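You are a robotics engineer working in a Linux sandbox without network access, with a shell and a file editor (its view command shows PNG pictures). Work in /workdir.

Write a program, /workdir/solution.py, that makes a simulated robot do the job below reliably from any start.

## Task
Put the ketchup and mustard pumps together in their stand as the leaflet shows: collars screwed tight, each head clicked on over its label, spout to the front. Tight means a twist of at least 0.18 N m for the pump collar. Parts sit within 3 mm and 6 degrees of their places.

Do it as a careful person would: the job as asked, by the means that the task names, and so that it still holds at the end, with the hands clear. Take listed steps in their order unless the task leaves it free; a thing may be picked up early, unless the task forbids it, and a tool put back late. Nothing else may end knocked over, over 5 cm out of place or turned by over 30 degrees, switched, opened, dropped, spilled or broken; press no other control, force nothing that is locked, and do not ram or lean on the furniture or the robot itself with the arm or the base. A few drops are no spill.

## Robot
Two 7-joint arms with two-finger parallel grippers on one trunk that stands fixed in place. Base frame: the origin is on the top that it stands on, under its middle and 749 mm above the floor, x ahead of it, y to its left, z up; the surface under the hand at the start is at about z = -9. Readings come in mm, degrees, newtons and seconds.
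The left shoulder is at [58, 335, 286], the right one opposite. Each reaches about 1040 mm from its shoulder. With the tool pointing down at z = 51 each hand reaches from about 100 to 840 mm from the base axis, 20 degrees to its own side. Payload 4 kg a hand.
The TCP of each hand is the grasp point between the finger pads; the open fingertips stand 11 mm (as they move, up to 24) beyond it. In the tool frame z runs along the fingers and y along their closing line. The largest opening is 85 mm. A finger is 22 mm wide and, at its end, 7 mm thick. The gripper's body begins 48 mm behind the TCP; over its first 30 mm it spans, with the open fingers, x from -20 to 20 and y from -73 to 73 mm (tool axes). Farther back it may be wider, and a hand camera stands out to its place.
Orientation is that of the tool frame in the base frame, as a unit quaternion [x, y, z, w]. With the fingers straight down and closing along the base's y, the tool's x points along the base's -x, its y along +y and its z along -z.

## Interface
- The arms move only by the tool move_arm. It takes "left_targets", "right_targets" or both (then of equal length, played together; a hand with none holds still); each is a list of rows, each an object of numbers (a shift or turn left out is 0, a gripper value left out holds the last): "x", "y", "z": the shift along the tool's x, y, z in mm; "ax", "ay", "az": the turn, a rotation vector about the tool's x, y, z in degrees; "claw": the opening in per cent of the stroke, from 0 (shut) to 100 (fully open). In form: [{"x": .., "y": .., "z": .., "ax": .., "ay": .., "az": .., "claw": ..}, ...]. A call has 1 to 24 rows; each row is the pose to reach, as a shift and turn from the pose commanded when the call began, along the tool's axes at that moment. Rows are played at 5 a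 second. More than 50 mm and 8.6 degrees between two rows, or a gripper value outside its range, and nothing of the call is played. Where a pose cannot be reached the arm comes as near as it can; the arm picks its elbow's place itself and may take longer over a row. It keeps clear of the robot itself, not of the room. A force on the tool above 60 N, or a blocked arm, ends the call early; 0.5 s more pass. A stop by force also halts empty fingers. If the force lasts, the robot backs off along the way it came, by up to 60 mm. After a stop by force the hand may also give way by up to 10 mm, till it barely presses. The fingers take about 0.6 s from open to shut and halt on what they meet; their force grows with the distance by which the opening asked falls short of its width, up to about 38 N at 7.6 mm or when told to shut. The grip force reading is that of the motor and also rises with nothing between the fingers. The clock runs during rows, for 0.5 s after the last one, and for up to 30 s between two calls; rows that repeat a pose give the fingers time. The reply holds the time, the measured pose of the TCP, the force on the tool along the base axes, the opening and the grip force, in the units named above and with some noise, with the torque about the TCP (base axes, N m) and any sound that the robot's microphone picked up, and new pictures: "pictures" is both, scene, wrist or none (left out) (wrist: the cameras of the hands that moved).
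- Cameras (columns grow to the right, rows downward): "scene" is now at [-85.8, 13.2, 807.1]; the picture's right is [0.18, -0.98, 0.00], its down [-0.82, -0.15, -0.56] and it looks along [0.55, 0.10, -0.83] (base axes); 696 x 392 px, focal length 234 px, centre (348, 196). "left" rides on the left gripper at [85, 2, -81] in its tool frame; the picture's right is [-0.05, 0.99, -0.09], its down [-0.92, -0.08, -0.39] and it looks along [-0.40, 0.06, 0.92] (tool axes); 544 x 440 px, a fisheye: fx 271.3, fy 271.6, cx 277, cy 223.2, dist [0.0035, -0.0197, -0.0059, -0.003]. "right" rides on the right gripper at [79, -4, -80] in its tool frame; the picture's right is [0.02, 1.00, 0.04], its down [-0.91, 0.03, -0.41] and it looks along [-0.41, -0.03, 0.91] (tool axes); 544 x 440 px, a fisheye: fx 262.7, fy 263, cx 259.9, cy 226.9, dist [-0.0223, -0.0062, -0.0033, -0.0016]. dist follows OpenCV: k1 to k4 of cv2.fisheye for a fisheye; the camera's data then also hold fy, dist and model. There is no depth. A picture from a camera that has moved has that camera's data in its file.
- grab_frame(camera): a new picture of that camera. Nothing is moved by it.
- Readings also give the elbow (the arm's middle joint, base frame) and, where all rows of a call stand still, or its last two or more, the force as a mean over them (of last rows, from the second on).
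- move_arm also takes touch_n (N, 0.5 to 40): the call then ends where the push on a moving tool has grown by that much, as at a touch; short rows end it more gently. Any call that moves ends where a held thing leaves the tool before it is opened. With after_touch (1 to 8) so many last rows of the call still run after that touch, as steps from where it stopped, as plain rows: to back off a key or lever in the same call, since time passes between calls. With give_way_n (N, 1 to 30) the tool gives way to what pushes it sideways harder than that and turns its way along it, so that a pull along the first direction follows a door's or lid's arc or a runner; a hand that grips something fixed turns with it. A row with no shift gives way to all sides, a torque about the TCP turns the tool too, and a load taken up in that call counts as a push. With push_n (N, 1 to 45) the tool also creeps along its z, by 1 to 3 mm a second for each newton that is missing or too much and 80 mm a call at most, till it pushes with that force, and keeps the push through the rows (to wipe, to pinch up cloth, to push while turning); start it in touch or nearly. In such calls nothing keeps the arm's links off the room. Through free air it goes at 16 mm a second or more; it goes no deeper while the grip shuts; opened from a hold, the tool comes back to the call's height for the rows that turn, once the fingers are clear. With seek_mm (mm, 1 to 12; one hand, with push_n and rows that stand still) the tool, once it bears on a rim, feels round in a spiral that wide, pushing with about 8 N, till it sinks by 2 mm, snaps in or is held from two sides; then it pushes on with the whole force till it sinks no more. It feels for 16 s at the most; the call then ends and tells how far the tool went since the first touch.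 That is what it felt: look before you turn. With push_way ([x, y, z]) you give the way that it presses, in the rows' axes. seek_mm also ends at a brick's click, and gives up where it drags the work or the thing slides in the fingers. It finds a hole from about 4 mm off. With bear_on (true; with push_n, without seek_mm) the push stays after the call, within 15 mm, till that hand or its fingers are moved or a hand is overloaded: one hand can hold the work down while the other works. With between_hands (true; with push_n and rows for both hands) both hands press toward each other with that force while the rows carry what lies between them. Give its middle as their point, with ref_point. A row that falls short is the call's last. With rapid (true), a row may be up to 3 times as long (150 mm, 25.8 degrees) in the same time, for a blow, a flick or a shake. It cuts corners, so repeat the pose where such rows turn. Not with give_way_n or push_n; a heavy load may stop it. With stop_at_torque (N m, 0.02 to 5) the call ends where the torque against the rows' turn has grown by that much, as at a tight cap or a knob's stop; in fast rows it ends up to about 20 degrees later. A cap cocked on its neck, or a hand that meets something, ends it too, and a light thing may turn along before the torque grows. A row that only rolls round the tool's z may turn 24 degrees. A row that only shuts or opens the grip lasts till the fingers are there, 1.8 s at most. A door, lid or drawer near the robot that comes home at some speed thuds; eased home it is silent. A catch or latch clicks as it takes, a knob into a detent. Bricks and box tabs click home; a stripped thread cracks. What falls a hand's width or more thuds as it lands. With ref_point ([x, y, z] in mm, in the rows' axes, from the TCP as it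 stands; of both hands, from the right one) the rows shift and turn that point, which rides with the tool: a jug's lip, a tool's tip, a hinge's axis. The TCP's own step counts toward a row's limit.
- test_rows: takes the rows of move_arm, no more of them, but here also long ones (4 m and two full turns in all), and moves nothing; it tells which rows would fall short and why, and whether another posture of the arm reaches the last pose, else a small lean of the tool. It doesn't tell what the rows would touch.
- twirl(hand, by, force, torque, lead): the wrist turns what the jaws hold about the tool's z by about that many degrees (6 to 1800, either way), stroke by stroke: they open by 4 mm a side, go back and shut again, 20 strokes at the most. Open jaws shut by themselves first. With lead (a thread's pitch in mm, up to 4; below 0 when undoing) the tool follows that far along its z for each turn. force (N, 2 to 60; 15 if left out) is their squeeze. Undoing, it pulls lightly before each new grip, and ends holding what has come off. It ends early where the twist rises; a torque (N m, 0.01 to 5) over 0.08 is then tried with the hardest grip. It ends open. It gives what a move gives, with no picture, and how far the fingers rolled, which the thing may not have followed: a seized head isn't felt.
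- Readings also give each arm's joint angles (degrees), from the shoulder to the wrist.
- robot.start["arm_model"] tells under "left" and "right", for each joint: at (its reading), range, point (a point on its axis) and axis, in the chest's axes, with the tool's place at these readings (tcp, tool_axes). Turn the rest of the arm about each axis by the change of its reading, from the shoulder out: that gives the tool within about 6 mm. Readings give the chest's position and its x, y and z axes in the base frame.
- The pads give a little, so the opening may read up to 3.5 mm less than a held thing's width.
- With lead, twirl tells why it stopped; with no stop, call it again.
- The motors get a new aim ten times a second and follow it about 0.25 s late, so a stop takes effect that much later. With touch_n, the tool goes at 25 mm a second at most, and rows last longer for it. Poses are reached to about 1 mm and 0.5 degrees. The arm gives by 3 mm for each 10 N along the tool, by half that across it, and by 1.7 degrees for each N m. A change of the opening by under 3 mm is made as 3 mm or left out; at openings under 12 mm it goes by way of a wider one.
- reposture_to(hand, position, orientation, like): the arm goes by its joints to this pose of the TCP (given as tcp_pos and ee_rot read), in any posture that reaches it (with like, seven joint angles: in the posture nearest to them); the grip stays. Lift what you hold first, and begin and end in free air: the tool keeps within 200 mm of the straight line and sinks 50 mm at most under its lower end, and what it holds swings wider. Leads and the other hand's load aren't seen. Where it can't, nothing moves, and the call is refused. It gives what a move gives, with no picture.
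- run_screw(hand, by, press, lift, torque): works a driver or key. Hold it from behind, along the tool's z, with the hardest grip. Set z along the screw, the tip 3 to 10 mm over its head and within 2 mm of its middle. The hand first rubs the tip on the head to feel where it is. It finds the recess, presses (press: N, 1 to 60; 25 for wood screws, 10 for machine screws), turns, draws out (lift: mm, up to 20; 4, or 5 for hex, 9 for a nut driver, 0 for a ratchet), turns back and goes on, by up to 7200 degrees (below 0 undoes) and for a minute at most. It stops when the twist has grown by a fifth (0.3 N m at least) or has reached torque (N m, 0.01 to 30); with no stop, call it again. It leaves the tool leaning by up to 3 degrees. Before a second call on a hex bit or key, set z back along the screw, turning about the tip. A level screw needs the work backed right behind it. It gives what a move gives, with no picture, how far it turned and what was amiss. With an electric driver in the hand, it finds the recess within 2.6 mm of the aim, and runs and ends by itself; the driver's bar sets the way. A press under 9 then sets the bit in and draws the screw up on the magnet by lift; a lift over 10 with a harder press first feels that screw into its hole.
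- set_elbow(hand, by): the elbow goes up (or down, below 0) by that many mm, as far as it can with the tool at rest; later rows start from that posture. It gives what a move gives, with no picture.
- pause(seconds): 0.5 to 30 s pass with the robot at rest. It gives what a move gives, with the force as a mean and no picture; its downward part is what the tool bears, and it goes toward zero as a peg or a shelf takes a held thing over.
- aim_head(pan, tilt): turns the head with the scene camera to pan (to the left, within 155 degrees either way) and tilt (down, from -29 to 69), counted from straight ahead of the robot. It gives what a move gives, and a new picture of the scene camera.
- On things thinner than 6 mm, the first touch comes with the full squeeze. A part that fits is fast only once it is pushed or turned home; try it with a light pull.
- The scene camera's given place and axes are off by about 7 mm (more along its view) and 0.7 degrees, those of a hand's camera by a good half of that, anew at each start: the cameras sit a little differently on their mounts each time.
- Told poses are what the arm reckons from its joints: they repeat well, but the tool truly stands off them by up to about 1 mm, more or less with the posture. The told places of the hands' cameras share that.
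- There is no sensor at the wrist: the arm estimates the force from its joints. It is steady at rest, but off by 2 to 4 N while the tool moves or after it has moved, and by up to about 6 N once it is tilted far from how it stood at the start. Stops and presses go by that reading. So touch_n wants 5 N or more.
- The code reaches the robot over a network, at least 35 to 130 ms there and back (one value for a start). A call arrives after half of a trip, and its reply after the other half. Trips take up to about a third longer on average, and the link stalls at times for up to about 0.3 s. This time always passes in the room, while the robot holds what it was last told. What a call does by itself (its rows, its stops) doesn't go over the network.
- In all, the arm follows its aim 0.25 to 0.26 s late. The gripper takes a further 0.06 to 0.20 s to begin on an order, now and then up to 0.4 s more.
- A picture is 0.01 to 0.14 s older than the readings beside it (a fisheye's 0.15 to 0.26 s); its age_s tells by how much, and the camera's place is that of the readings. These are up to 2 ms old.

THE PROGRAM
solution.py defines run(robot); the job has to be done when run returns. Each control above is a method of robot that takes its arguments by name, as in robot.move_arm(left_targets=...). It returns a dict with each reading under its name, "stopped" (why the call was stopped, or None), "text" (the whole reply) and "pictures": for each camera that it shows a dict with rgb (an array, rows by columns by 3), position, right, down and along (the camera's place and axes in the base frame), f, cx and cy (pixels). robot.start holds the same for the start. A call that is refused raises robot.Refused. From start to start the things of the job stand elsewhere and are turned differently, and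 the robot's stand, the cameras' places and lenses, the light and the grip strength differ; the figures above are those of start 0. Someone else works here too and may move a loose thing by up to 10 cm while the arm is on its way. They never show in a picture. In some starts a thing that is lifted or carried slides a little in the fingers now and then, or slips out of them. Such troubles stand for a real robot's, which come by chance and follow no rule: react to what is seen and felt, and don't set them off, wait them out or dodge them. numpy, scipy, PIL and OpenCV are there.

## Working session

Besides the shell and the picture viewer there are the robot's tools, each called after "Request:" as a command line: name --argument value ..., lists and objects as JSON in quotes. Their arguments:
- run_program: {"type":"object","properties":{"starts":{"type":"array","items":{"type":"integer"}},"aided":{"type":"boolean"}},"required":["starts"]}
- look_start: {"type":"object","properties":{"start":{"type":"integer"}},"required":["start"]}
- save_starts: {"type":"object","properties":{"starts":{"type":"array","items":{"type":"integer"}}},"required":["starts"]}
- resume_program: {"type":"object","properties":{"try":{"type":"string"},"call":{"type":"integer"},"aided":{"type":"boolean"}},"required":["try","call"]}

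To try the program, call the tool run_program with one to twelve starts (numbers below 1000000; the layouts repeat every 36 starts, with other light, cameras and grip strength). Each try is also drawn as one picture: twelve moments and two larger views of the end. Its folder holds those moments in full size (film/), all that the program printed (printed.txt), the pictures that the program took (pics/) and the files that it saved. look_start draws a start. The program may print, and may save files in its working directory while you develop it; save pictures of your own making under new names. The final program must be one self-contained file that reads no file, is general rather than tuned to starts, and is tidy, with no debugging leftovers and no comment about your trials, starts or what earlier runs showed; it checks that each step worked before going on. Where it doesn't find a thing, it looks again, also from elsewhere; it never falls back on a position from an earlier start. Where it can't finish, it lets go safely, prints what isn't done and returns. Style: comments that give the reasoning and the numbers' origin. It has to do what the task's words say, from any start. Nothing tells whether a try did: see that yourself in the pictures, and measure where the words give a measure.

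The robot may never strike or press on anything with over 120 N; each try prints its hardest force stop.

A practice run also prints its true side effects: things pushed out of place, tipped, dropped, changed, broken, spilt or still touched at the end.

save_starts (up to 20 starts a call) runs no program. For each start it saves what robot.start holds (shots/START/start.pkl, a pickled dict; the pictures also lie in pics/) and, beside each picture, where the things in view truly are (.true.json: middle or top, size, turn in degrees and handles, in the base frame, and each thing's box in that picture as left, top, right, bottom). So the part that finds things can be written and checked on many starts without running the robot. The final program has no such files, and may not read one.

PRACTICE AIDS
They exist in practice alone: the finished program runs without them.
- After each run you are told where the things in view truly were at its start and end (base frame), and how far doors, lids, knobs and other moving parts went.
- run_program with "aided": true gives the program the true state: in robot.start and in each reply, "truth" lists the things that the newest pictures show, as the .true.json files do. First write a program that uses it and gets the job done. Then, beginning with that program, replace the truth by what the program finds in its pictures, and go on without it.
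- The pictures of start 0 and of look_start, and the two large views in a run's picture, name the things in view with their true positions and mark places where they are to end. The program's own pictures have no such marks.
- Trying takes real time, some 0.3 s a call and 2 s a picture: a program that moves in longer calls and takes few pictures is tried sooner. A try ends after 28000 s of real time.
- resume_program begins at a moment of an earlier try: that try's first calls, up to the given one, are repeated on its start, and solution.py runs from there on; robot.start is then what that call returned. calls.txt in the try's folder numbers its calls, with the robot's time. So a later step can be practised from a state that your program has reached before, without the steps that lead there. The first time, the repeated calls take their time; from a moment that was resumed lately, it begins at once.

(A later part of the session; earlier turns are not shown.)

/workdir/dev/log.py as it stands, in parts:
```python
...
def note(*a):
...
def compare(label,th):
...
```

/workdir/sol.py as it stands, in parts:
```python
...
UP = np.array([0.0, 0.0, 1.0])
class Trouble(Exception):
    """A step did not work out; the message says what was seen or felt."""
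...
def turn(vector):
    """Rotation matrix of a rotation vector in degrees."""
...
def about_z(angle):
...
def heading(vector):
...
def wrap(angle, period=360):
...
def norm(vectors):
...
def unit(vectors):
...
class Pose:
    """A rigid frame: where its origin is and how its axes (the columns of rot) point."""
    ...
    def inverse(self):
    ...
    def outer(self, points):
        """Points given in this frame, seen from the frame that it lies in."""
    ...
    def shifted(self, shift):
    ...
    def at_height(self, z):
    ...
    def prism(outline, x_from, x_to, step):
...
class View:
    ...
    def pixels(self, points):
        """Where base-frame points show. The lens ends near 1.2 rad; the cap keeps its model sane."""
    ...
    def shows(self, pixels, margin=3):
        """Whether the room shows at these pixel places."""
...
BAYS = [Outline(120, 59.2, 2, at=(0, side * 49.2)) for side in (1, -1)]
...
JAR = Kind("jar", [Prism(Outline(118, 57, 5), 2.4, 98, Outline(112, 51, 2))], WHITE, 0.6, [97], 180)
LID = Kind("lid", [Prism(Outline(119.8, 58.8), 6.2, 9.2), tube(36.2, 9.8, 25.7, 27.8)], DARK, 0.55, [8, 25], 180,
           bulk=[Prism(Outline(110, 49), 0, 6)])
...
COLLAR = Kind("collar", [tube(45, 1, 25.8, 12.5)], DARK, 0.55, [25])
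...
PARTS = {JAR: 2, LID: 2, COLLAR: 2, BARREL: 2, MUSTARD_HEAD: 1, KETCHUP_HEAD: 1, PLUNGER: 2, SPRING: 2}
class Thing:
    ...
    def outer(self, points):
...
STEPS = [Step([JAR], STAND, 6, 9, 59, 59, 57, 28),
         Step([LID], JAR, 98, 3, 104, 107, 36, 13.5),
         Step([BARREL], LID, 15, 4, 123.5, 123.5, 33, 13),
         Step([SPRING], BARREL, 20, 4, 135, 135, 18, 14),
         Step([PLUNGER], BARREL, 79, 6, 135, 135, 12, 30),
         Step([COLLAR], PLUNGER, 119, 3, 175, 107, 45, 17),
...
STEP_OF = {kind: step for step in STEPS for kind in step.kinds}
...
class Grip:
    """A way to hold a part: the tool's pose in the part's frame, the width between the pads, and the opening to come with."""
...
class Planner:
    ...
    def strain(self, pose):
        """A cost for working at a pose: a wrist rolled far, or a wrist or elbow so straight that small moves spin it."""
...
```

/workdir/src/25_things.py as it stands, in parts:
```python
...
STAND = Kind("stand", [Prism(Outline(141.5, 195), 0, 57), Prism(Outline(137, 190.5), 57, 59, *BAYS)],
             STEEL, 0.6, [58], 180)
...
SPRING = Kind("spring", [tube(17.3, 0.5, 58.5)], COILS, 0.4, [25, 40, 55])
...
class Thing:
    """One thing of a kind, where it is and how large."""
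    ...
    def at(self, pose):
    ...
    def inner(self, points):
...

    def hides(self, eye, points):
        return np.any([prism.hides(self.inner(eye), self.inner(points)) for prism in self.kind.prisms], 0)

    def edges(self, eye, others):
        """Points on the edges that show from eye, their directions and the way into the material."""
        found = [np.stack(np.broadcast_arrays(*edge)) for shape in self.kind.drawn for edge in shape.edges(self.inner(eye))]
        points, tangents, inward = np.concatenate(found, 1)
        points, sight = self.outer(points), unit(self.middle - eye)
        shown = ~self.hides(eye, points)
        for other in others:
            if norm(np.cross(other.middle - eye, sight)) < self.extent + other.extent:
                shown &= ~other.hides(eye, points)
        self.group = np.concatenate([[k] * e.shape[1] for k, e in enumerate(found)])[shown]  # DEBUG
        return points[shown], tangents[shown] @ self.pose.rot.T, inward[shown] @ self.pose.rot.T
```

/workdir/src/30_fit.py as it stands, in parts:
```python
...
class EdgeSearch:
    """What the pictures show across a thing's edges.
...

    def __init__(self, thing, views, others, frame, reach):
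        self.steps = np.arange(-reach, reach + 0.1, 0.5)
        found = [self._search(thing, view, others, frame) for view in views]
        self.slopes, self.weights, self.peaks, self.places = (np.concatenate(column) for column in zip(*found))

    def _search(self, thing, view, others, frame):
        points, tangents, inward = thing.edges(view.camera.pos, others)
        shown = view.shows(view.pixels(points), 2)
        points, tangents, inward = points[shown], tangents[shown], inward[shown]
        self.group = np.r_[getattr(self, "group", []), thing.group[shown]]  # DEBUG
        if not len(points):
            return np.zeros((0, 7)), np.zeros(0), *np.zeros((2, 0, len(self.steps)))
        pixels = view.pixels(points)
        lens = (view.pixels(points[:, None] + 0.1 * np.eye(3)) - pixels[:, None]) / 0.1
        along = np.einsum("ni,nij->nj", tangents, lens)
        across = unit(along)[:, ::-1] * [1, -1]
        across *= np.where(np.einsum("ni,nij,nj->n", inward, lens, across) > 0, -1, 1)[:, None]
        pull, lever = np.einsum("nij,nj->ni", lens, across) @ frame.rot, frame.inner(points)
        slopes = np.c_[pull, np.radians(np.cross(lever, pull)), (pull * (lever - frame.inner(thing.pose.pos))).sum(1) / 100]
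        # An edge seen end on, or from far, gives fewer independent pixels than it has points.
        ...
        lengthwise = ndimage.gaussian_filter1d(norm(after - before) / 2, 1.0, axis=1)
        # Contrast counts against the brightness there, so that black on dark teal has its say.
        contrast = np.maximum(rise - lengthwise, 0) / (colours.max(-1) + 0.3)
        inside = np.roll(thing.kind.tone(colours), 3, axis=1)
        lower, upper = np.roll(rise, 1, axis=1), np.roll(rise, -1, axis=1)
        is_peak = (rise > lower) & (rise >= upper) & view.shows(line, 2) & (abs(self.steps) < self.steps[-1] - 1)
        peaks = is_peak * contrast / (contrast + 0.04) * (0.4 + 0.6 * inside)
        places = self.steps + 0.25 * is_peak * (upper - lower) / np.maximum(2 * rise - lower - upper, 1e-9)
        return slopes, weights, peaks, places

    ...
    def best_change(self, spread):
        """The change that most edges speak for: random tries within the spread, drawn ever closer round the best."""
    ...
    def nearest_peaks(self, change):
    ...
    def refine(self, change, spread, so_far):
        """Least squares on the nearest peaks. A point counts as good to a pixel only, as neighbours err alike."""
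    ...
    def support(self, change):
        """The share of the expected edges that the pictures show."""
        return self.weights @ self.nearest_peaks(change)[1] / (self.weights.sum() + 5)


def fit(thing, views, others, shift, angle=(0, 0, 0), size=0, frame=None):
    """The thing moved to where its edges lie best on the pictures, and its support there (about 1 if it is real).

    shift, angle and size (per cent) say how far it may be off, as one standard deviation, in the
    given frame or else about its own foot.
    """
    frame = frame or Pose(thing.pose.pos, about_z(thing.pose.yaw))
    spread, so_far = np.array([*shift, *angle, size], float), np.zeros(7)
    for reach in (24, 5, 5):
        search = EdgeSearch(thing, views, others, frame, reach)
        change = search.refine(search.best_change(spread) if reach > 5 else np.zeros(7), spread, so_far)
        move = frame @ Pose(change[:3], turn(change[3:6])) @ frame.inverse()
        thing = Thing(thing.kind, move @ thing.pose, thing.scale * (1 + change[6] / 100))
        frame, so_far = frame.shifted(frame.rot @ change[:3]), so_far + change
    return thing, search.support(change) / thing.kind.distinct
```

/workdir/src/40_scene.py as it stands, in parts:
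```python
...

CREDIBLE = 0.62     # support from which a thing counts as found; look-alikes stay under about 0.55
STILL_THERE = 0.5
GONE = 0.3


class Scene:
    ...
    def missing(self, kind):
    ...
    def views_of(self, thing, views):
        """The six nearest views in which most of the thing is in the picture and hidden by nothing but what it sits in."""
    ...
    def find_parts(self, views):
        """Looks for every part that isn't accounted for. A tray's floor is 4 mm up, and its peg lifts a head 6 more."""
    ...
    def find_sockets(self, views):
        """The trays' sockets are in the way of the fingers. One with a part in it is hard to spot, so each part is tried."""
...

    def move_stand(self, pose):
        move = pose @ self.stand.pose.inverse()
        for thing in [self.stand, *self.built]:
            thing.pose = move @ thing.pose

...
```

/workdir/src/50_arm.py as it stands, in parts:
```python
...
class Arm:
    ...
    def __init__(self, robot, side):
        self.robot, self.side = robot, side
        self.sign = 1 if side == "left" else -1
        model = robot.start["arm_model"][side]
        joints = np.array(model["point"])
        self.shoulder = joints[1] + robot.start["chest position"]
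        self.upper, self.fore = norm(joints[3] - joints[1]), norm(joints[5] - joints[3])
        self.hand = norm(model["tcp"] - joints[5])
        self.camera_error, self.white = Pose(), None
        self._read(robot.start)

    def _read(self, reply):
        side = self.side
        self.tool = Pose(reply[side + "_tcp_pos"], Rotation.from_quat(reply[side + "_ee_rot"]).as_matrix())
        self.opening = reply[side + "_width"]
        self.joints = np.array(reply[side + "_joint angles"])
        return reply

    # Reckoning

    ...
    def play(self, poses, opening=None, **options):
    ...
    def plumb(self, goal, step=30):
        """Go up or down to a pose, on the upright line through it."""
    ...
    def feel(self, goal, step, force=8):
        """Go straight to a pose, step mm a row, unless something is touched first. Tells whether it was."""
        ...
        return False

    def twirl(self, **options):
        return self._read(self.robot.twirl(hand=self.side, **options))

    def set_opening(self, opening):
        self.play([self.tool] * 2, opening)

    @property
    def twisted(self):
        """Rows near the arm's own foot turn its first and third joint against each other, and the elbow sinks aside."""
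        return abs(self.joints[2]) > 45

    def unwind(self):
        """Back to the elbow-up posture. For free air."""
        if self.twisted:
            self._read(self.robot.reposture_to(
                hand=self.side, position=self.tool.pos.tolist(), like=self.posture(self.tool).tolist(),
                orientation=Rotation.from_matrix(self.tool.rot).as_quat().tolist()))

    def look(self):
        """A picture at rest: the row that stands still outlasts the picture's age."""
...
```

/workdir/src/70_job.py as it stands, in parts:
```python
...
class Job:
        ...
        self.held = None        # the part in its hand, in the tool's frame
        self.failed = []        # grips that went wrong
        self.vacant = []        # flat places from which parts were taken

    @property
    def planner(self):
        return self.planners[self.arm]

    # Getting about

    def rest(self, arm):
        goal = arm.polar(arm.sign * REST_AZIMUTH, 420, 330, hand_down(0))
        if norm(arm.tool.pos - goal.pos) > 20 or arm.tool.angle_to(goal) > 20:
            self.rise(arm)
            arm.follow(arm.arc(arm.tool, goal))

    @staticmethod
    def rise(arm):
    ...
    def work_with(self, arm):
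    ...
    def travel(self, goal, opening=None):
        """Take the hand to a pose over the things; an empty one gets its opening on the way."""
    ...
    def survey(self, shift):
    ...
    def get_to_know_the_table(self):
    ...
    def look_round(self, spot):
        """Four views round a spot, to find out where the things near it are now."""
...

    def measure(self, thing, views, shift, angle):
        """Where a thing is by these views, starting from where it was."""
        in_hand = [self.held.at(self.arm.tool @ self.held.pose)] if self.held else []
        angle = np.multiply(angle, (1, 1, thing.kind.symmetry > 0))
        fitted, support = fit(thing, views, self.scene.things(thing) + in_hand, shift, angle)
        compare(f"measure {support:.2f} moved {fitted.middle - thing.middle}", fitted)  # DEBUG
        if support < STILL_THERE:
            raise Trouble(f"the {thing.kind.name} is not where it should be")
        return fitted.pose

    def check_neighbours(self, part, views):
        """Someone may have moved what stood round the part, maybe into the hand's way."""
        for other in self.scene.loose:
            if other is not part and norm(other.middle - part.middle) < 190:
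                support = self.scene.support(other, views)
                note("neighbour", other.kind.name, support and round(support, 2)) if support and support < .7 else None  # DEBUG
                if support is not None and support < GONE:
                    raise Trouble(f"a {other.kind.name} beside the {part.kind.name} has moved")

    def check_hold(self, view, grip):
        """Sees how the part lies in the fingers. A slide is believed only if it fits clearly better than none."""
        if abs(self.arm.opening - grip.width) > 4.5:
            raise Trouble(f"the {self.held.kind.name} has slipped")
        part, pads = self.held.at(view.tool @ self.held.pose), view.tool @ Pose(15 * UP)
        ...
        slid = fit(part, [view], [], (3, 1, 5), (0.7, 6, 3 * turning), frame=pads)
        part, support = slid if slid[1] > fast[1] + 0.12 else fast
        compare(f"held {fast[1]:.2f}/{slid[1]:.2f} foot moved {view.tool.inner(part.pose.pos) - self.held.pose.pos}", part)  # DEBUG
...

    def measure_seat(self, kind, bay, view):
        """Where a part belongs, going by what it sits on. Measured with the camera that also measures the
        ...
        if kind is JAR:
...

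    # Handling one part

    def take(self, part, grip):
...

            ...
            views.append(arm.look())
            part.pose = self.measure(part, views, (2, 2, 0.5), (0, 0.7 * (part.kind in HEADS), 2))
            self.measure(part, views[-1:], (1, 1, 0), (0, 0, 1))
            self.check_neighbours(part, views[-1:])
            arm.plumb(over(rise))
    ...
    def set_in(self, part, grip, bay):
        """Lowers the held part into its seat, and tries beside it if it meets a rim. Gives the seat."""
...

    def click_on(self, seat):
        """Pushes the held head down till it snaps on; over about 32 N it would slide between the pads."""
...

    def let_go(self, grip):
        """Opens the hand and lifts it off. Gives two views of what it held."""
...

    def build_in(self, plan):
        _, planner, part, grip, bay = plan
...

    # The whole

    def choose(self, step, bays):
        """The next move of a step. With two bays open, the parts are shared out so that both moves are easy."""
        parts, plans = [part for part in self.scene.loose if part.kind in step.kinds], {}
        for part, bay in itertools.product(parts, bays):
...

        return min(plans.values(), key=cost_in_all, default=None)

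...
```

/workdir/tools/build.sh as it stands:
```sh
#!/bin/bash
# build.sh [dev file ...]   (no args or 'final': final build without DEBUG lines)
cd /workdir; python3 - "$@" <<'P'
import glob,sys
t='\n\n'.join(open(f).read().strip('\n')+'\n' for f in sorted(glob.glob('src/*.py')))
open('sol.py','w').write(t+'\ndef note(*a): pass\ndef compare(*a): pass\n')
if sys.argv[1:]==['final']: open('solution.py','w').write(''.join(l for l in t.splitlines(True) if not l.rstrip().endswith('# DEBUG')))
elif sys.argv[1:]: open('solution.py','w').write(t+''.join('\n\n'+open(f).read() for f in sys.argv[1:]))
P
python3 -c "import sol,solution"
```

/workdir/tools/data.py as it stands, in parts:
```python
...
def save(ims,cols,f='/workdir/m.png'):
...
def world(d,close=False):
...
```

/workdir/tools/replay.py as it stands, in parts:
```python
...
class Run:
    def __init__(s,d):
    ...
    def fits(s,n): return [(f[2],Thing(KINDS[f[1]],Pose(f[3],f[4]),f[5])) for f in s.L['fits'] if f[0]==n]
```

View /workdir/m.png

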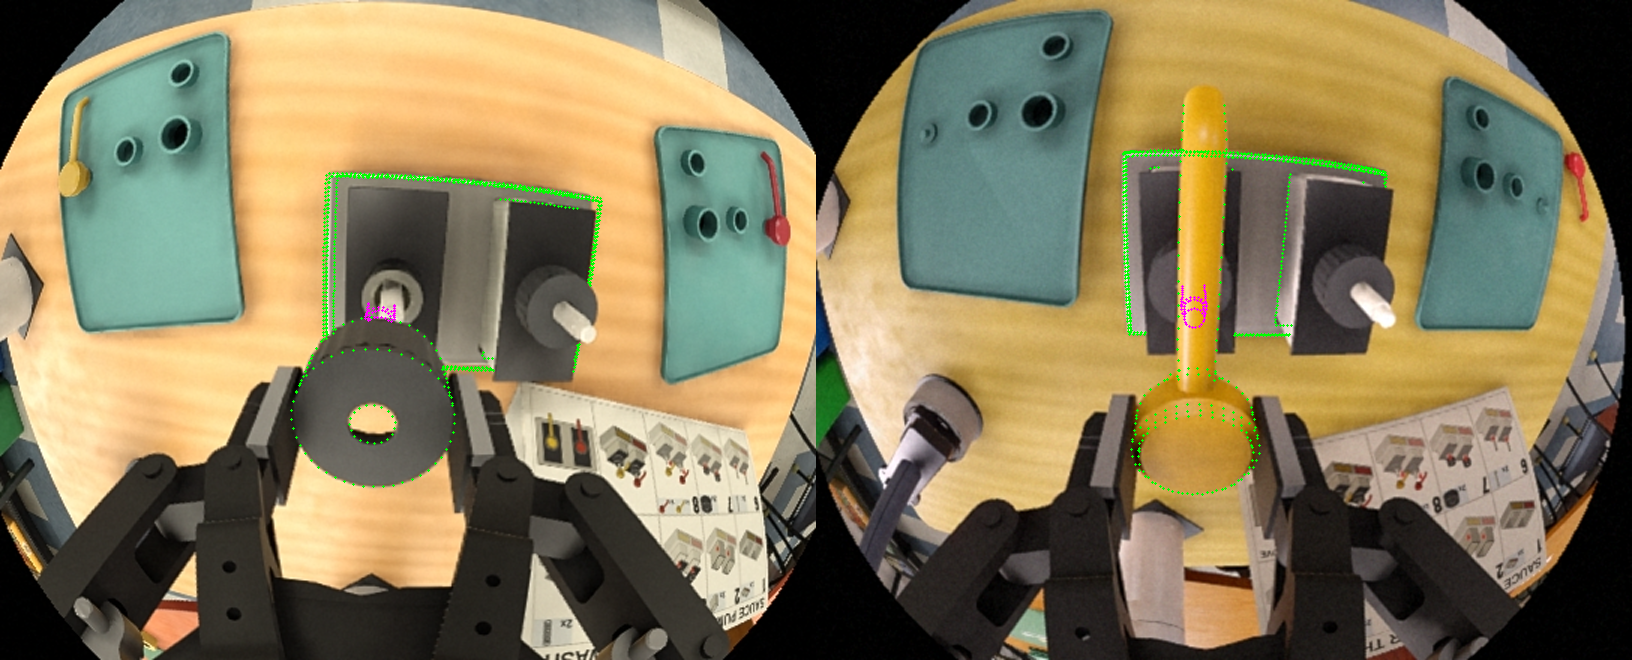

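```bash
cd /workdir && sed -n '509,513p' runs/012_start5/calls.txt | cut -c1-150; cp solution.py /tmp/keep.py; cat > solution.py <<'E'
def run(robot):
    def show(tag,r):
        T={}
        for t in r.get('truth') or []:
            if 'centre' in t and (abs(t['centre'][0]-454)<6 or 'stand' in t['name']): T[t['name'].split()[-1]]=(t['yaw'],t['centre'][2])
        print(tag,r['right_ft_torque'][2],r['right_joint angles'][6],r['right_width'],r.get('heard') or '',r['stopped'] or '',T.get('collar',''),T.get('lid',''),T.get('stand',''))
    show('open',robot.move_arm(right_targets=[{}]*3,pictures='wrist'))
    show('shut',robot.move_arm(right_targets=[{'claw':0}]*3,pictures='wrist'))
    for k in range(18):
        r=robot.move_arm(right_targets=[{'az':1 if k<8 else 3}]*4,pictures='wrist'); show(k,r)
        if r.get('heard'): break
    show('open',robot.move_arm(right_targets=[{'claw':70}]*3,pictures='wrist'))
E
```

```text
509 596.5 s move_arm
510 647.8 s twirl
511 684.3 s twirl
512 685.4 s move_arm
513 685.5 s test_rows
```

Request:
resume_program --try "runs/012_start5" --call 511 --aided true

```text
start 5: the program ran to its end; ended at 713 s after 21 calls; force stops 0; side effects: none; picture: runs/013_start5/film.png
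truly, at the start (base frame, mm): sauce jar middle [682.0, -306.0, 50.0], turned 118.0 degrees; pump lid middle [593.0, -238.0, 13.0], turned -52.0 degrees; pump barrel middle [482.0, -236.0, 57.0], turned 37.0 degrees; pump spring middle [314.0, 172.0, 30.0], turned -64.0 degrees; pump plunger middle [692.0, -225.0, 49.0], turned -96.0 degrees; sauce jar middle [204.0, 138.0, 50.0], turned -24.0 degrees; pump lid middle [275.0, 69.0, 13.0], turned -46.0 degrees; pump barrel middle [179.0, 314.0, 57.0], turned -152.0 degrees; pump spring middle [75.0, 145.0, 26.0], turned 18.0 degrees; pump plunger middle [785.0, -187.0, 49.0], turned 92.0 degrees; pump collar middle [751.0, -158.0, 13.0], turned 112.0 degrees; ketchup pump head middle [849.0, -280.0, 10.0], turned -4.0 degrees; pump collar middle [363.0, 194.0, 13.0], turned -61.0 degrees; mustard pump head middle [289.0, 240.0, 18.0], turned 132.0 degrees; sauce pump stand middle [416.0, -77.0, 26.0], turned 139.0 degrees; sauce pump leaflet middle [380.0, -459.0, 125.0], turned 150.0 degrees
truly, at the end (base frame, mm): sauce jar middle [454.0, -110.0, 53.0], turned 138.0 degrees; pump lid middle [454.0, -109.0, 109.0], turned -43.0 degrees; pump barrel middle [454.0, -109.0, 73.0], turned 52.0 degrees; pump spring middle [455.0, -108.0, 47.0], turned -81.0 degrees; pump plunger middle [380.0, -46.0, 126.0], turned -77.0 degrees; sauce jar middle [379.0, -45.0, 53.0], turned -41.0 degrees; pump lid middle [380.0, -45.0, 109.0], turned -41.0 degrees; pump barrel middle [381.0, -46.0, 73.0], turned -163.0 degrees; pump spring middle [381.0, -46.0, 47.0], turned -31.0 degrees; pump plunger middle [454.0, -109.0, 126.0], turned 107.0 degrees; pump collar middle [454.0, -109.0, 124.0], turned -103.0 degrees; ketchup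 pump head middle [849.0, -280.0, 10.0], turned -4.0 degrees; pump collar middle [363.0, 194.0, 13.0], turned -61.0 degrees; mustard pump head middle [289.0, 240.0, 18.0], turned 131.0 degrees; sauce pump stand middle [416.0, -77.0, 26.0], turned 139.0 degrees; ketchup pump tray middle [675.0, -234.0, 11.0], turned 140.0 degrees
open 0.16 -37.8 66.4   (-89.0, 124.0) (-40.0, 109.0) (139.0, 26.0)
shut 0.16 -37.8 44.5   (-89.0, 124.0) (-40.0, 109.0) (139.0, 26.0)
0 0.14 -38.9 44.5   (-91.0, 124.0) (-41.0, 109.0) (139.0, 26.0)
1 0.17 -39.5 44.5   (-91.0, 124.0) (-42.0, 109.0) (139.0, 26.0)
2 0.22 -40.3 44.5   (-92.0, 124.0) (-43.0, 109.0) (139.0, 26.0)
3 0.64 -40.4 44.5   (-92.0, 124.0) (-43.0, 109.0) (139.0, 26.0)
4 0.93 -41.1 44.5   (-93.0, 124.0) (-43.0, 109.0) (139.0, 26.0)
5 0.94 -41.7 44.5   (-94.0, 124.0) (-43.0, 109.0) (139.0, 26.0)
6 1.01 -42.4 44.0   (-94.0, 124.0) (-43.0, 109.0) (139.0, 26.0)
7 1.05 -43.3 44.5   (-95.0, 124.0) (-43.0, 109.0) (139.0, 26.0)
8 1.18 -45.7 44.5   (-98.0, 124.0) (-43.0, 109.0) (139.0, 26.0)
9 1.37 -48.2 44.5   (-100.0, 124.0) (-43.0, 109.0) (139.0, 26.0)
10 1.4 -50.4 44.5   (-102.0, 124.0) (-43.0, 109.0) (139.0, 26.0)
11 1.36 -53.1 44.8   (-103.0, 124.0) (-43.0, 109.0) (139.0, 26.0)
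12 1.16 -56.0 45.1   (-103.0, 124.0) (-43.0, 109.0) (139.0, 26.0)
13 1.04 -58.8 45.6   (-103.0, 124.0) (-43.0, 109.0) (139.0, 26.0)
14 0.89 -61.6 45.6   (-104.0, 124.0) (-43.0, 109.0) (139.0, 26.0)
15 0.76 -64.2 45.6   (-104.0, 124.0) (-43.0, 109.0) (139.0, 26.0)
16 0.58 -66.8 45.6   (-104.0, 124.0) (-43.0, 109.0) (139.0, 26.0)
17 0.48 -69.8 45.1   (-104.0, 124.0) (-43.0, 109.0) (139.0, 26.0)
open 0.11 -70.3 60.0   (-103.0, 124.0) (-43.0, 109.0) (139.0, 26.0)
```

```bash
cd /workdir && cp /tmp/keep.py solution.py; cd tools; python3 - <<'E' | head
from data import *
ims=[]
for d in ('011_start72','011_start77','011_start80','011_start88'):
    v,T,t=world('/workdir/runs/'+d)
    k=[k for k in t if 'leaflet' in k['name']][0]
    c=np.array(k['centre']); w,dp,h=sorted(k['size'])[2],sorted(k['size'])[0],sorted(k['size'])[1]
    best=None
    for sg in (90,-90):
        R=about_z(k['yaw']+sg)
        u,s=np.meshgrid(np.linspace(-.5,.5,800),np.linspace(.5,-.5,520))
        P=c+np.stack([-s*dp,u*w,s*h],-1)@R.T
        for x in v:
            p=x.pixels(P); sh=x.shows(p[::20,::20])
            n=R@unit(np.array([h,0,dp])); e=x.camera.pos-c
            sc=sh.mean()**3*(unit(e)@n)/norm(e)**2
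            im=cv2.remap(x.rgb,p.astype(np.float32),None,cv2.INTER_CUBIC)
            sc*=cv2.Laplacian(cv2.resize(im,(200,130)),cv2.CV_32F).std()
            if best is None or sc>best[0]: best=(sc,im)
    ims.append(best[1])
save(ims,2)
E
```

```text
(no output)
```

View /workdir/m.png

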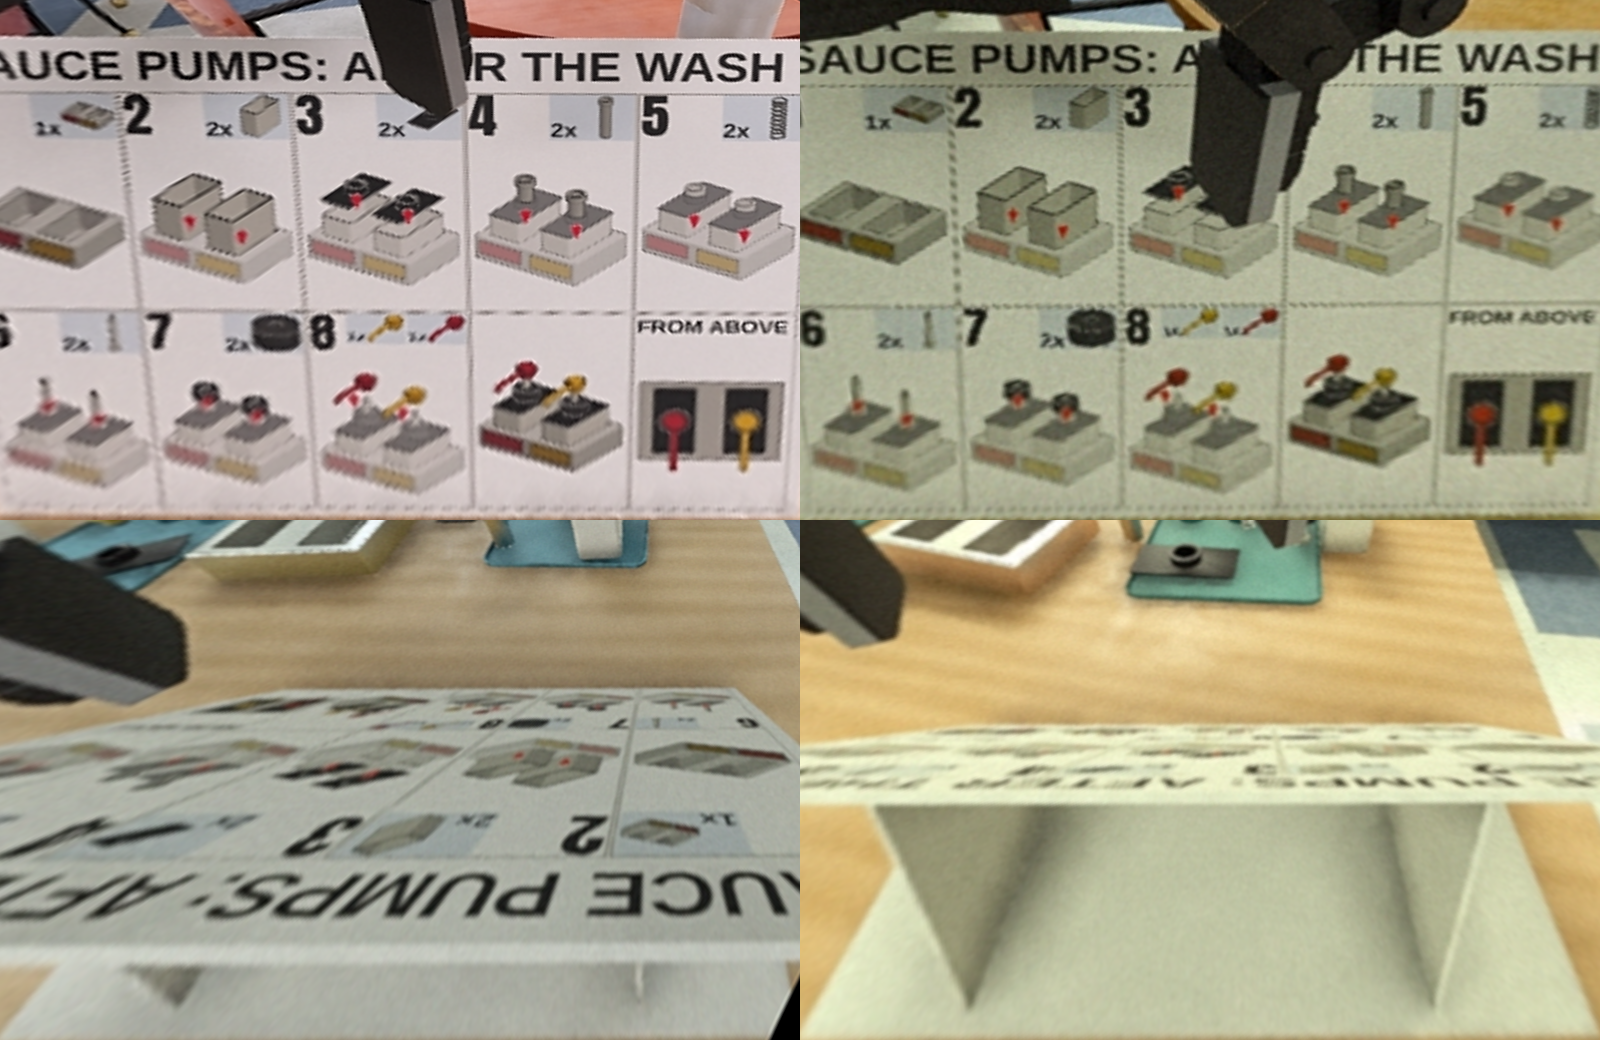

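```bash
cd /workdir && cat > tools/ed.py <<'E'
def sub(f,a,b):
    p='/workdir/src/'+f if '/' not in f else '/workdir/'+f; t=open(p).read()
    assert t.count(a)==1,(f,t.count(a),a[:60]); open(p,'w').write(t.replace(a,b))
def between(f,a,b,new):
    p='/workdir/src/'+f; t=open(p).read(); assert t.count(a)==1,(f,t.count(a),a); i=t.index(a); j=t.index(b,i+1) if b else len(t)
    open(p,'w').write(t[:i]+new+t[j:])
E
cd tools; python3 - <<'E'
from ed import *
sub('30_fit.py','''    def __init__(self, thing, views, others, frame, reach):
        self.steps = np.arange(-reach, reach + 0.1, 0.5)
        found = [self._search(thing, view, others, frame) for view in views]
        self.slopes, self.weights, self.peaks, self.places = (np.concatenate(column) for column in zip(*found))
''','''    def __init__(self, things, views, others, frame, reach):
        self.steps = np.arange(-reach, reach + 0.1, 0.5)
        found = [self._search(thing, view, [other for other in (*things, *others) if other is not thing], frame)
                 for thing in things for view in views]
        self.slopes, self.weights, self.usual, self.peaks, self.places = map(np.concatenate, zip(*found))
''')
sub('30_fit.py','return np.zeros((0, 7)), np.zeros(0), *np.zeros((2, 0, len(self.steps)))','return np.zeros((0, 7)), *np.zeros((2, 0)), *np.zeros((2, 0, len(self.steps)))')
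sub('30_fit.py','return slopes, weights, peaks, places','return slopes, weights, np.full(len(points), thing.kind.distinct), peaks, places')
sub('30_fit.py','''        """The share of the expected edges that the pictures show."""
        return self.weights @ self.nearest_peaks(change)[1] / (self.weights.sum() + 5)''','''        """The share of the expected edges that the pictures show, against the usual share."""
        return self.weights @ (self.nearest_peaks(change)[1] / self.usual) / (self.weights.sum() + 5)''')
between('30_fit.py','def fit(',None,'''def fit(thing, views, others, shift, angle=(0, 0, 0), size=0, frame=None, riders=()):
    """The thing moved to where its edges lie best on the pictures, and its support there (about 1 if it is real).

    shift, angle and size (per cent) say how far it may be off, as one standard deviation, in the
    given frame or else about its own foot. Riders move with the thing, and their edges count too.
    """
    frame = frame or Pose(thing.pose.pos, about_z(thing.pose.yaw))
    spread, so_far = np.array([*shift, *angle, size], float), np.zeros(7)
    for reach in (24, 5, 5):
        search = EdgeSearch([thing, *riders], views, others, frame, reach)
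        change = search.refine(search.best_change(spread) if reach > 5 else np.zeros(7), spread, so_far)
        move = frame @ Pose(change[:3], turn(change[3:6])) @ frame.inverse()
        thing = Thing(thing.kind, move @ thing.pose, thing.scale * (1 + change[6] / 100))
        riders = [rider.at(move @ rider.pose) for rider in riders]
        frame, so_far = frame.shifted(frame.rot @ change[:3]), so_far + change
    return thing, search.support(change)
''')
sub('25_things.py','''    def hides(self, eye, points):
        return np.any([prism.hides(self.inner(eye), self.inner(points)) for prism in self.kind.prisms], 0)
''','''    def hides(self, eye, points, prisms):
        return np.any([prism.hides(self.inner(eye), self.inner(points)) for prism in prisms], 0)
''')
sub('25_things.py','shown = ~self.hides(eye, points)','shown = ~self.hides(eye, points, self.kind.prisms)')
sub('25_things.py','shown &= ~other.hides(eye, points)','shown &= ~other.hides(eye, points, other.kind.solids)')
E
./build.sh; cat > grouptest.py <<'E'
from replay import *
rng=np.random.default_rng(1); out={}
for d in ('012_start1','012_start2','012_start5'):
    R=Run(d); known={}
    for n in R.ns:
        F=R.fits(n)
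        if not any(l.startswith('held') for l,t in F): continue
        v=R.view(n); T=R.things(n); held=F[0][1]; st=[t for t in T if t.kind is STAND]
        if not st: continue
        st=st[0]; built=[t for t in T if t is not st and t.kind is not SPRING and abs(st.inner(t.pose.pos)[:2]).max()<60 and norm(t.middle-held.middle)>8]
        e=Pose(st.pose.pos+[*rng.normal(size=2)*1.2,0],about_z(rng.normal()*.5))@Pose(-st.pose.pos)
        t0=time.time()
        a,sa=fit(st.at(e@st.pose),[v],[held]+built,(1.2,1.2,0),(0,0,.7))
        t1=time.time()
        b,sb=fit(st.at(e@st.pose),[v],[held],(1.2,1.2,0),(0,0,.7),riders=[t.at(e@t.pose) for t in built])
        t2=time.time()
        true_held=min([t for t in T if t.kind is held.kind],key=lambda t:norm(t.middle-held.middle)); bias=(held.pose.pos-true_held.pose.pos)[:2]
        pump=[t for t in built if norm((t.pose.pos-held.pose.pos)[:2])<15]; c=sc=0
        if pump:
            c,sc=fit(pump[0].at(e@pump[0].pose),[v],[held,st]+[t for t in built if t not in pump],(1,1,0),(0,0,.7),riders=[t.at(e@t.pose) for t in pump[1:]]); c=norm((c.pose.pos-pump[0].pose.pos)[:2]-bias)
        out.setdefault(held.kind.name,[]).append((norm((a.pose.pos-st.pose.pos)[:2]-bias),norm((b.pose.pos-st.pose.pos)[:2]-bias),c,sa,sb,sc,t1-t0,t2-t1))
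for k,o in out.items():
    o=np.array(o); print(k,len(o),'mean',o[:,:3].mean(0),'max',o[:,:3].max(0),'sup min',o[:,3:6].min(0),o[:,6:].mean(0))
E
python3 grouptest.py | head -20
```

```text
jar 12 mean [0.86 1.01 0.  ] max [1.53 2.01 0.  ] sup min [0.92 0.92 0.  ] [0.04 0.03]
lid 12 mean [0.71 0.57 0.58] max [1.23 1.23 0.97] sup min [0.67 0.74 0.65] [0.04 0.06]
barrel 12 mean [0.84 0.68 0.73] max [1.44 1.29 1.58] sup min [0.87 0.96 1.05] [0.05 0.1 ]
spring 20 mean [1.52 1.37 1.29] max [3.1  3.3  2.69] sup min [0.72 0.86 0.94] [0.04 0.11]
plunger 12 mean [0.7  0.54 0.67] max [1.65 1.01 0.98] sup min [0.75 1.03 1.18] [0.05 0.13]
collar 9 mean [0.53 0.45 0.38] max [1.05 0.97 0.61] sup min [0.85 0.97 1.11] [0.05 0.16]
mustard head 1 mean [1.18 0.8  0.62] max [1.18 0.8  0.62] sup min [1.08 1.05 1.13] [0.06 0.19]
```

```bash
cd /workdir/tools && python3 - <<'E'
from ed import *
between('40_scene.py','    def move_stand',None,'''    def track(self, things, views, shift, angle, in_hand=()):
        """Moves things, as one body, to where the views show them. Tells whether they are still near where they were."""
        first, *riders = things
        others, angle = [*self.things(*things), *in_hand], np.multiply(angle, (1, 1, first.kind.symmetry > 0))
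        fitted, support = fit(first, views, others, shift, angle, riders=riders)
        if support < CLEARLY_THERE:     # a long thing that was moved lengthwise still fits in part
            farther = fit(first, views, others, np.multiply(shift, (4, 4, 1)), angle * (1, 1, 3), riders=riders)
            if farther[1] > max(support + CLEARLY_BETTER, CREDIBLE):
                fitted, support = farther
        compare(f"x{len(things)} {support:.2f} moved {fitted.middle - first.middle}", fitted)  # DEBUG
        if support > STILL_THERE:
            move = fitted.pose @ first.pose.inverse()
            for thing in things:
                thing.pose = move @ thing.pose
        return support > STILL_THERE

    def support(self, thing, views):
        """How well a thing still shows where it was; 1 if the views can't tell."""
        clear = self.views_of(thing, views)
        return fit(thing, clear, self.things(thing), (1, 1, 0.5), (0, 0, 0.5))[1] if clear else 1

    def take_stock(self, views):
        """Forgets what these views no longer show in its place, and looks for all that is missing."""
        self.loose = [part for part in self.loose if self.support(part, views) > CREDIBLE]
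        self.sockets = [socket for socket in self.sockets if self.support(socket, views) > GONE]
        self.find_parts(views)
        self.find_sockets(views)
''')
sub('40_scene.py','''CREDIBLE = 0.62     # support from which a thing counts as found; look-alikes stay under about 0.55
STILL_THERE = 0.5
GONE = 0.3
''','''# Grades of support. A real thing has 0.7 to 1.2, a look-alike under 0.55, an empty place about 0.15.
CLEARLY_THERE, CREDIBLE, STILL_THERE, GONE = 0.85, 0.62, 0.5, 0.3
CLEARLY_BETTER = 0.12
''')
sub('50_arm.py','''        self.camera_error, self.white = Pose(), None
''','''        self.camera_error, self.white = Pose(), None
        self.heard = ""     # the sounds during this arm's moves, until someone clears them
''')
sub('50_arm.py','''        return reply

    # Reckoning''','''        self.heard += str(reply.get("heard") or "")
        return reply

    # Reckoning''')
between('70_job.py','    def measure(self','    def check_neighbours','''    def measure(self, things, views, shift, angle):
        if not self.scene.track(things, views, shift, angle, self.in_hand):
            raise Trouble(f"the {things[0].kind.name} is not where it should be")

''')
sub('70_job.py','''    # Getting about
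''','''    @property
    def in_hand(self):
        return [self.held.at(self.arm.tool @ self.held.pose)] if self.held else []

    # Getting about
''')
sub('70_job.py','''note("neighbour", other.kind.name, support and round(support, 2)) if support and support < .7 else None''','''note("neighbour", other.kind.name, round(support, 2)) if support < .6 else None''')
sub('70_job.py','if support is not None and support < GONE','if support < GONE')
sub('70_job.py','fast[1] + 0.12','fast[1] + CLEARLY_BETTER')
between('70_job.py','    def measure_seat','    # Handling one part','''    def measure_pump(self, bay, views):
        """Measures the stand with all in it, then one pump, which has a millimetre or two of play in its bay."""
        self.measure([self.scene.stand, *self.scene.built], views, (1.2, 1.2, 0), (0, 0, 0.7))
        if pump := self.scene.pumps[bay]:
            self.measure(pump, views, (0.6, 0.6, 0), (0, 0, 0.8))

    def measure_seat(self, kind, bay, view):
        """Where a part belongs, going by what it sits on. Measured with the camera that also measures the
        held part, so that the errors of that camera and its arm drop out."""
        self.measure_pump(bay, [view])
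        seat = self.planner.seat(kind, bay)
        if kind is JAR:
            return seat
        base = next(part for part in self.scene.pumps[bay] if part.kind is STEP_OF[kind].base)
        self.scene.track([base], [view], (0.5, 0.5, 0), (0, 0, 0), self.in_hand)    # the held part may hide it
        rot = about_z(wrap(base.pose.yaw - seat.yaw, 180) * (kind is LID)) @ seat.rot
        return Pose(base.outer(base.kind.height * UP), rot).at_height(seat.pos[2])

''')
sub('70_job.py','''            part.pose = self.measure(part, views, (2, 2, 0.5), (0, 0.7 * (part.kind in HEADS), 2))
            self.measure(part, views[-1:], (1, 1, 0), (0, 0, 1))
''','''            self.measure([part], views[-1:], (2, 2, 0), (0, 0, 2))
            self.measure([part], views, (1, 1, 0.5), (0, 0.7 * (part.kind in HEADS), 1))
''')
between('70_job.py','    def click_on','    def let_go','''    def push_till_it_clicks(self, forces):
        """Pushes straight down, harder each time. Tells whether a head has snapped on since the sounds were cleared."""
        arm = self.arm
        for force in forces:
            if "snap" not in arm.heard:
                arm.play([arm.tool] * 8, push_n=force, push_way=(-UP @ arm.tool.rot).tolist())
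        return "snap" in arm.heard

''')
between('70_job.py','    def build_in','    # The whole','''    def build_in(self, step):
        """Builds in one of the two parts of a step."""
        plan = self.choose(step)
        _, planner, part, grip, bay = plan
        note("PLAN", part.kind.name, planner.arm.side, bay.name, "cost %.1f lean %d width %.0f open %.0f" % (plan.cost, grip.lean, grip.width, grip.opening))  # DEBUG
        self.work_with(planner.arm)
        self.take(part, grip)
        self.arm.heard = ""
        part.pose = seat = self.set_in(part, grip, bay)
        if part.kind in HEADS and self.push_till_it_clicks((20, 28)):   # from about 33 N the pads slide
            self.fast.append(part)
        views = self.let_go(grip)
        if part.kind is not SPRING:     # which drops out of sight
            self.measure([part], views, (1.2, 1.2, 1.5), (0, 0, 2))
            part.pose = part.pose.at_height(seat.pos[2])
        self.scene.pumps[bay].append(part)
        return part

    def come_over(self, part, grip):
        """Brings a hand that reaches it well upright over a part in the stand. Gives the pose for the grip."""
        tools = {arm: Pose(part.pose.pos, about_z(heading(part.pose.pos - arm.shoulder))) @ grip.tool for arm in self.arms}
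        self.work_with(min(self.arms, key=lambda arm: self.planners[arm].strain(tools[arm]) - (arm is self.arm)))
        self.travel(tools[self.arm].shifted(70 * UP), grip.opening)
        before = part.pose.pos
        self.measure([part], [self.arm.look()], (1, 1, 0), (0, 0, 1))
        return tools[self.arm].shifted(part.pose.pos - before)

    def screw_tight(self, collar):
        grip = Grip(collar, (0, 0), collar.scale * STEP_OF[COLLAR].width, 0, 0, 5)
        tool, rolled = self.come_over(collar, grip), 0
        self.arm.plumb(tool.shifted(22 * UP))
        self.arm.feel(tool, 4)
        for _ in range(4):
            reply = self.arm.twirl(by=720, force=20, torque=0.3, lead=2)
            rolled += reply["fingers rolled"]
            if reply["stopped"]:
                break
        note("rolled", rolled, reply["stopped"])  # DEBUG
        views = self.let_go(grip)
        collar.pose = collar.pose.shifted(-6 * collar.scale * UP)
        self.measure([collar], views, (1.2, 1.2, 0), (0, 0, 0))
        self.fast.append(collar)

    def press_home(self, head):
        """For a head too stiff to click on in the grip: presses on its top with the nearly shut fingers."""
        grip = Grip(head, (0, 0), 0, 0, 0, 3)
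        tool = self.come_over(head, grip)
        self.arm.plumb(tool.shifted(35 * UP))
        self.arm.feel(tool.shifted(15 * UP), 1.5)
        clicked = self.push_till_it_clicks((35, 45))
        self.let_go(grip)
        if not clicked:
            raise Trouble(f"the {head.kind.name} doesn't click on")
        self.fast.append(head)

''')
between('70_job.py','    def choose','        parts, plans =','''    def choose(self, step):
        """The next move of a step. With two bays open, the parts are shared out so that both moves are easy."""
        bays = [bay for bay, parts in self.scene.pumps.items() if len(parts) == STEPS.index(step)]
''')
between('70_job.py','        return min(plans.values()',None,'''        if not plans:
            raise Trouble(f"no {' or '.join(kind.name for kind in step.kinds)} is in sight and in reach")
        return min(plans.values(), key=cost_in_all)

    def recover(self, attempt):
        """After a setback: frees the hand and finds out where things are now."""
        spot = self.arm.tool.pos
        if self.held:
            note("HELD TROUBLE", self.arm.opening)  # DEBUG
            self.arm.look()  # DEBUG
            if self.arm.opening > 2:
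                raise Trouble("still holding")
            self.held = None
        self.look_round(spot)
        if any(map(self.scene.missing, PARTS)):
            self.scene.take_stock(self.survey(4 * attempt))

    def persist(self, action, *arguments):
        for attempt in range(ATTEMPTS):
            try:
                return action(*arguments)
            except (Trouble, self.robot.Refused) as trouble:
                print(f"Setback: {trouble}")
                note("SETBACK", trouble)  # DEBUG
                if attempt == ATTEMPTS - 1:
                    raise
                self.recover(attempt)

    def do(self):
        for arm in self.arms:
            self.rest(arm)
        self.get_to_know_the_table()
        for step in STEPS:
            for _ in BAYS:
                part = self.persist(self.build_in, step)
                if part.kind is COLLAR:
                    self.persist(self.screw_tight, part)
                elif part.kind in HEADS and part not in self.fast:
                    self.persist(self.press_home, part)
        self.rest(self.arm)
        print("Done")


ATTEMPTS = 3


def run(robot):
    Job(robot).do()
''')
E
./build.sh dev/log.py
```

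```text
(no output)
```

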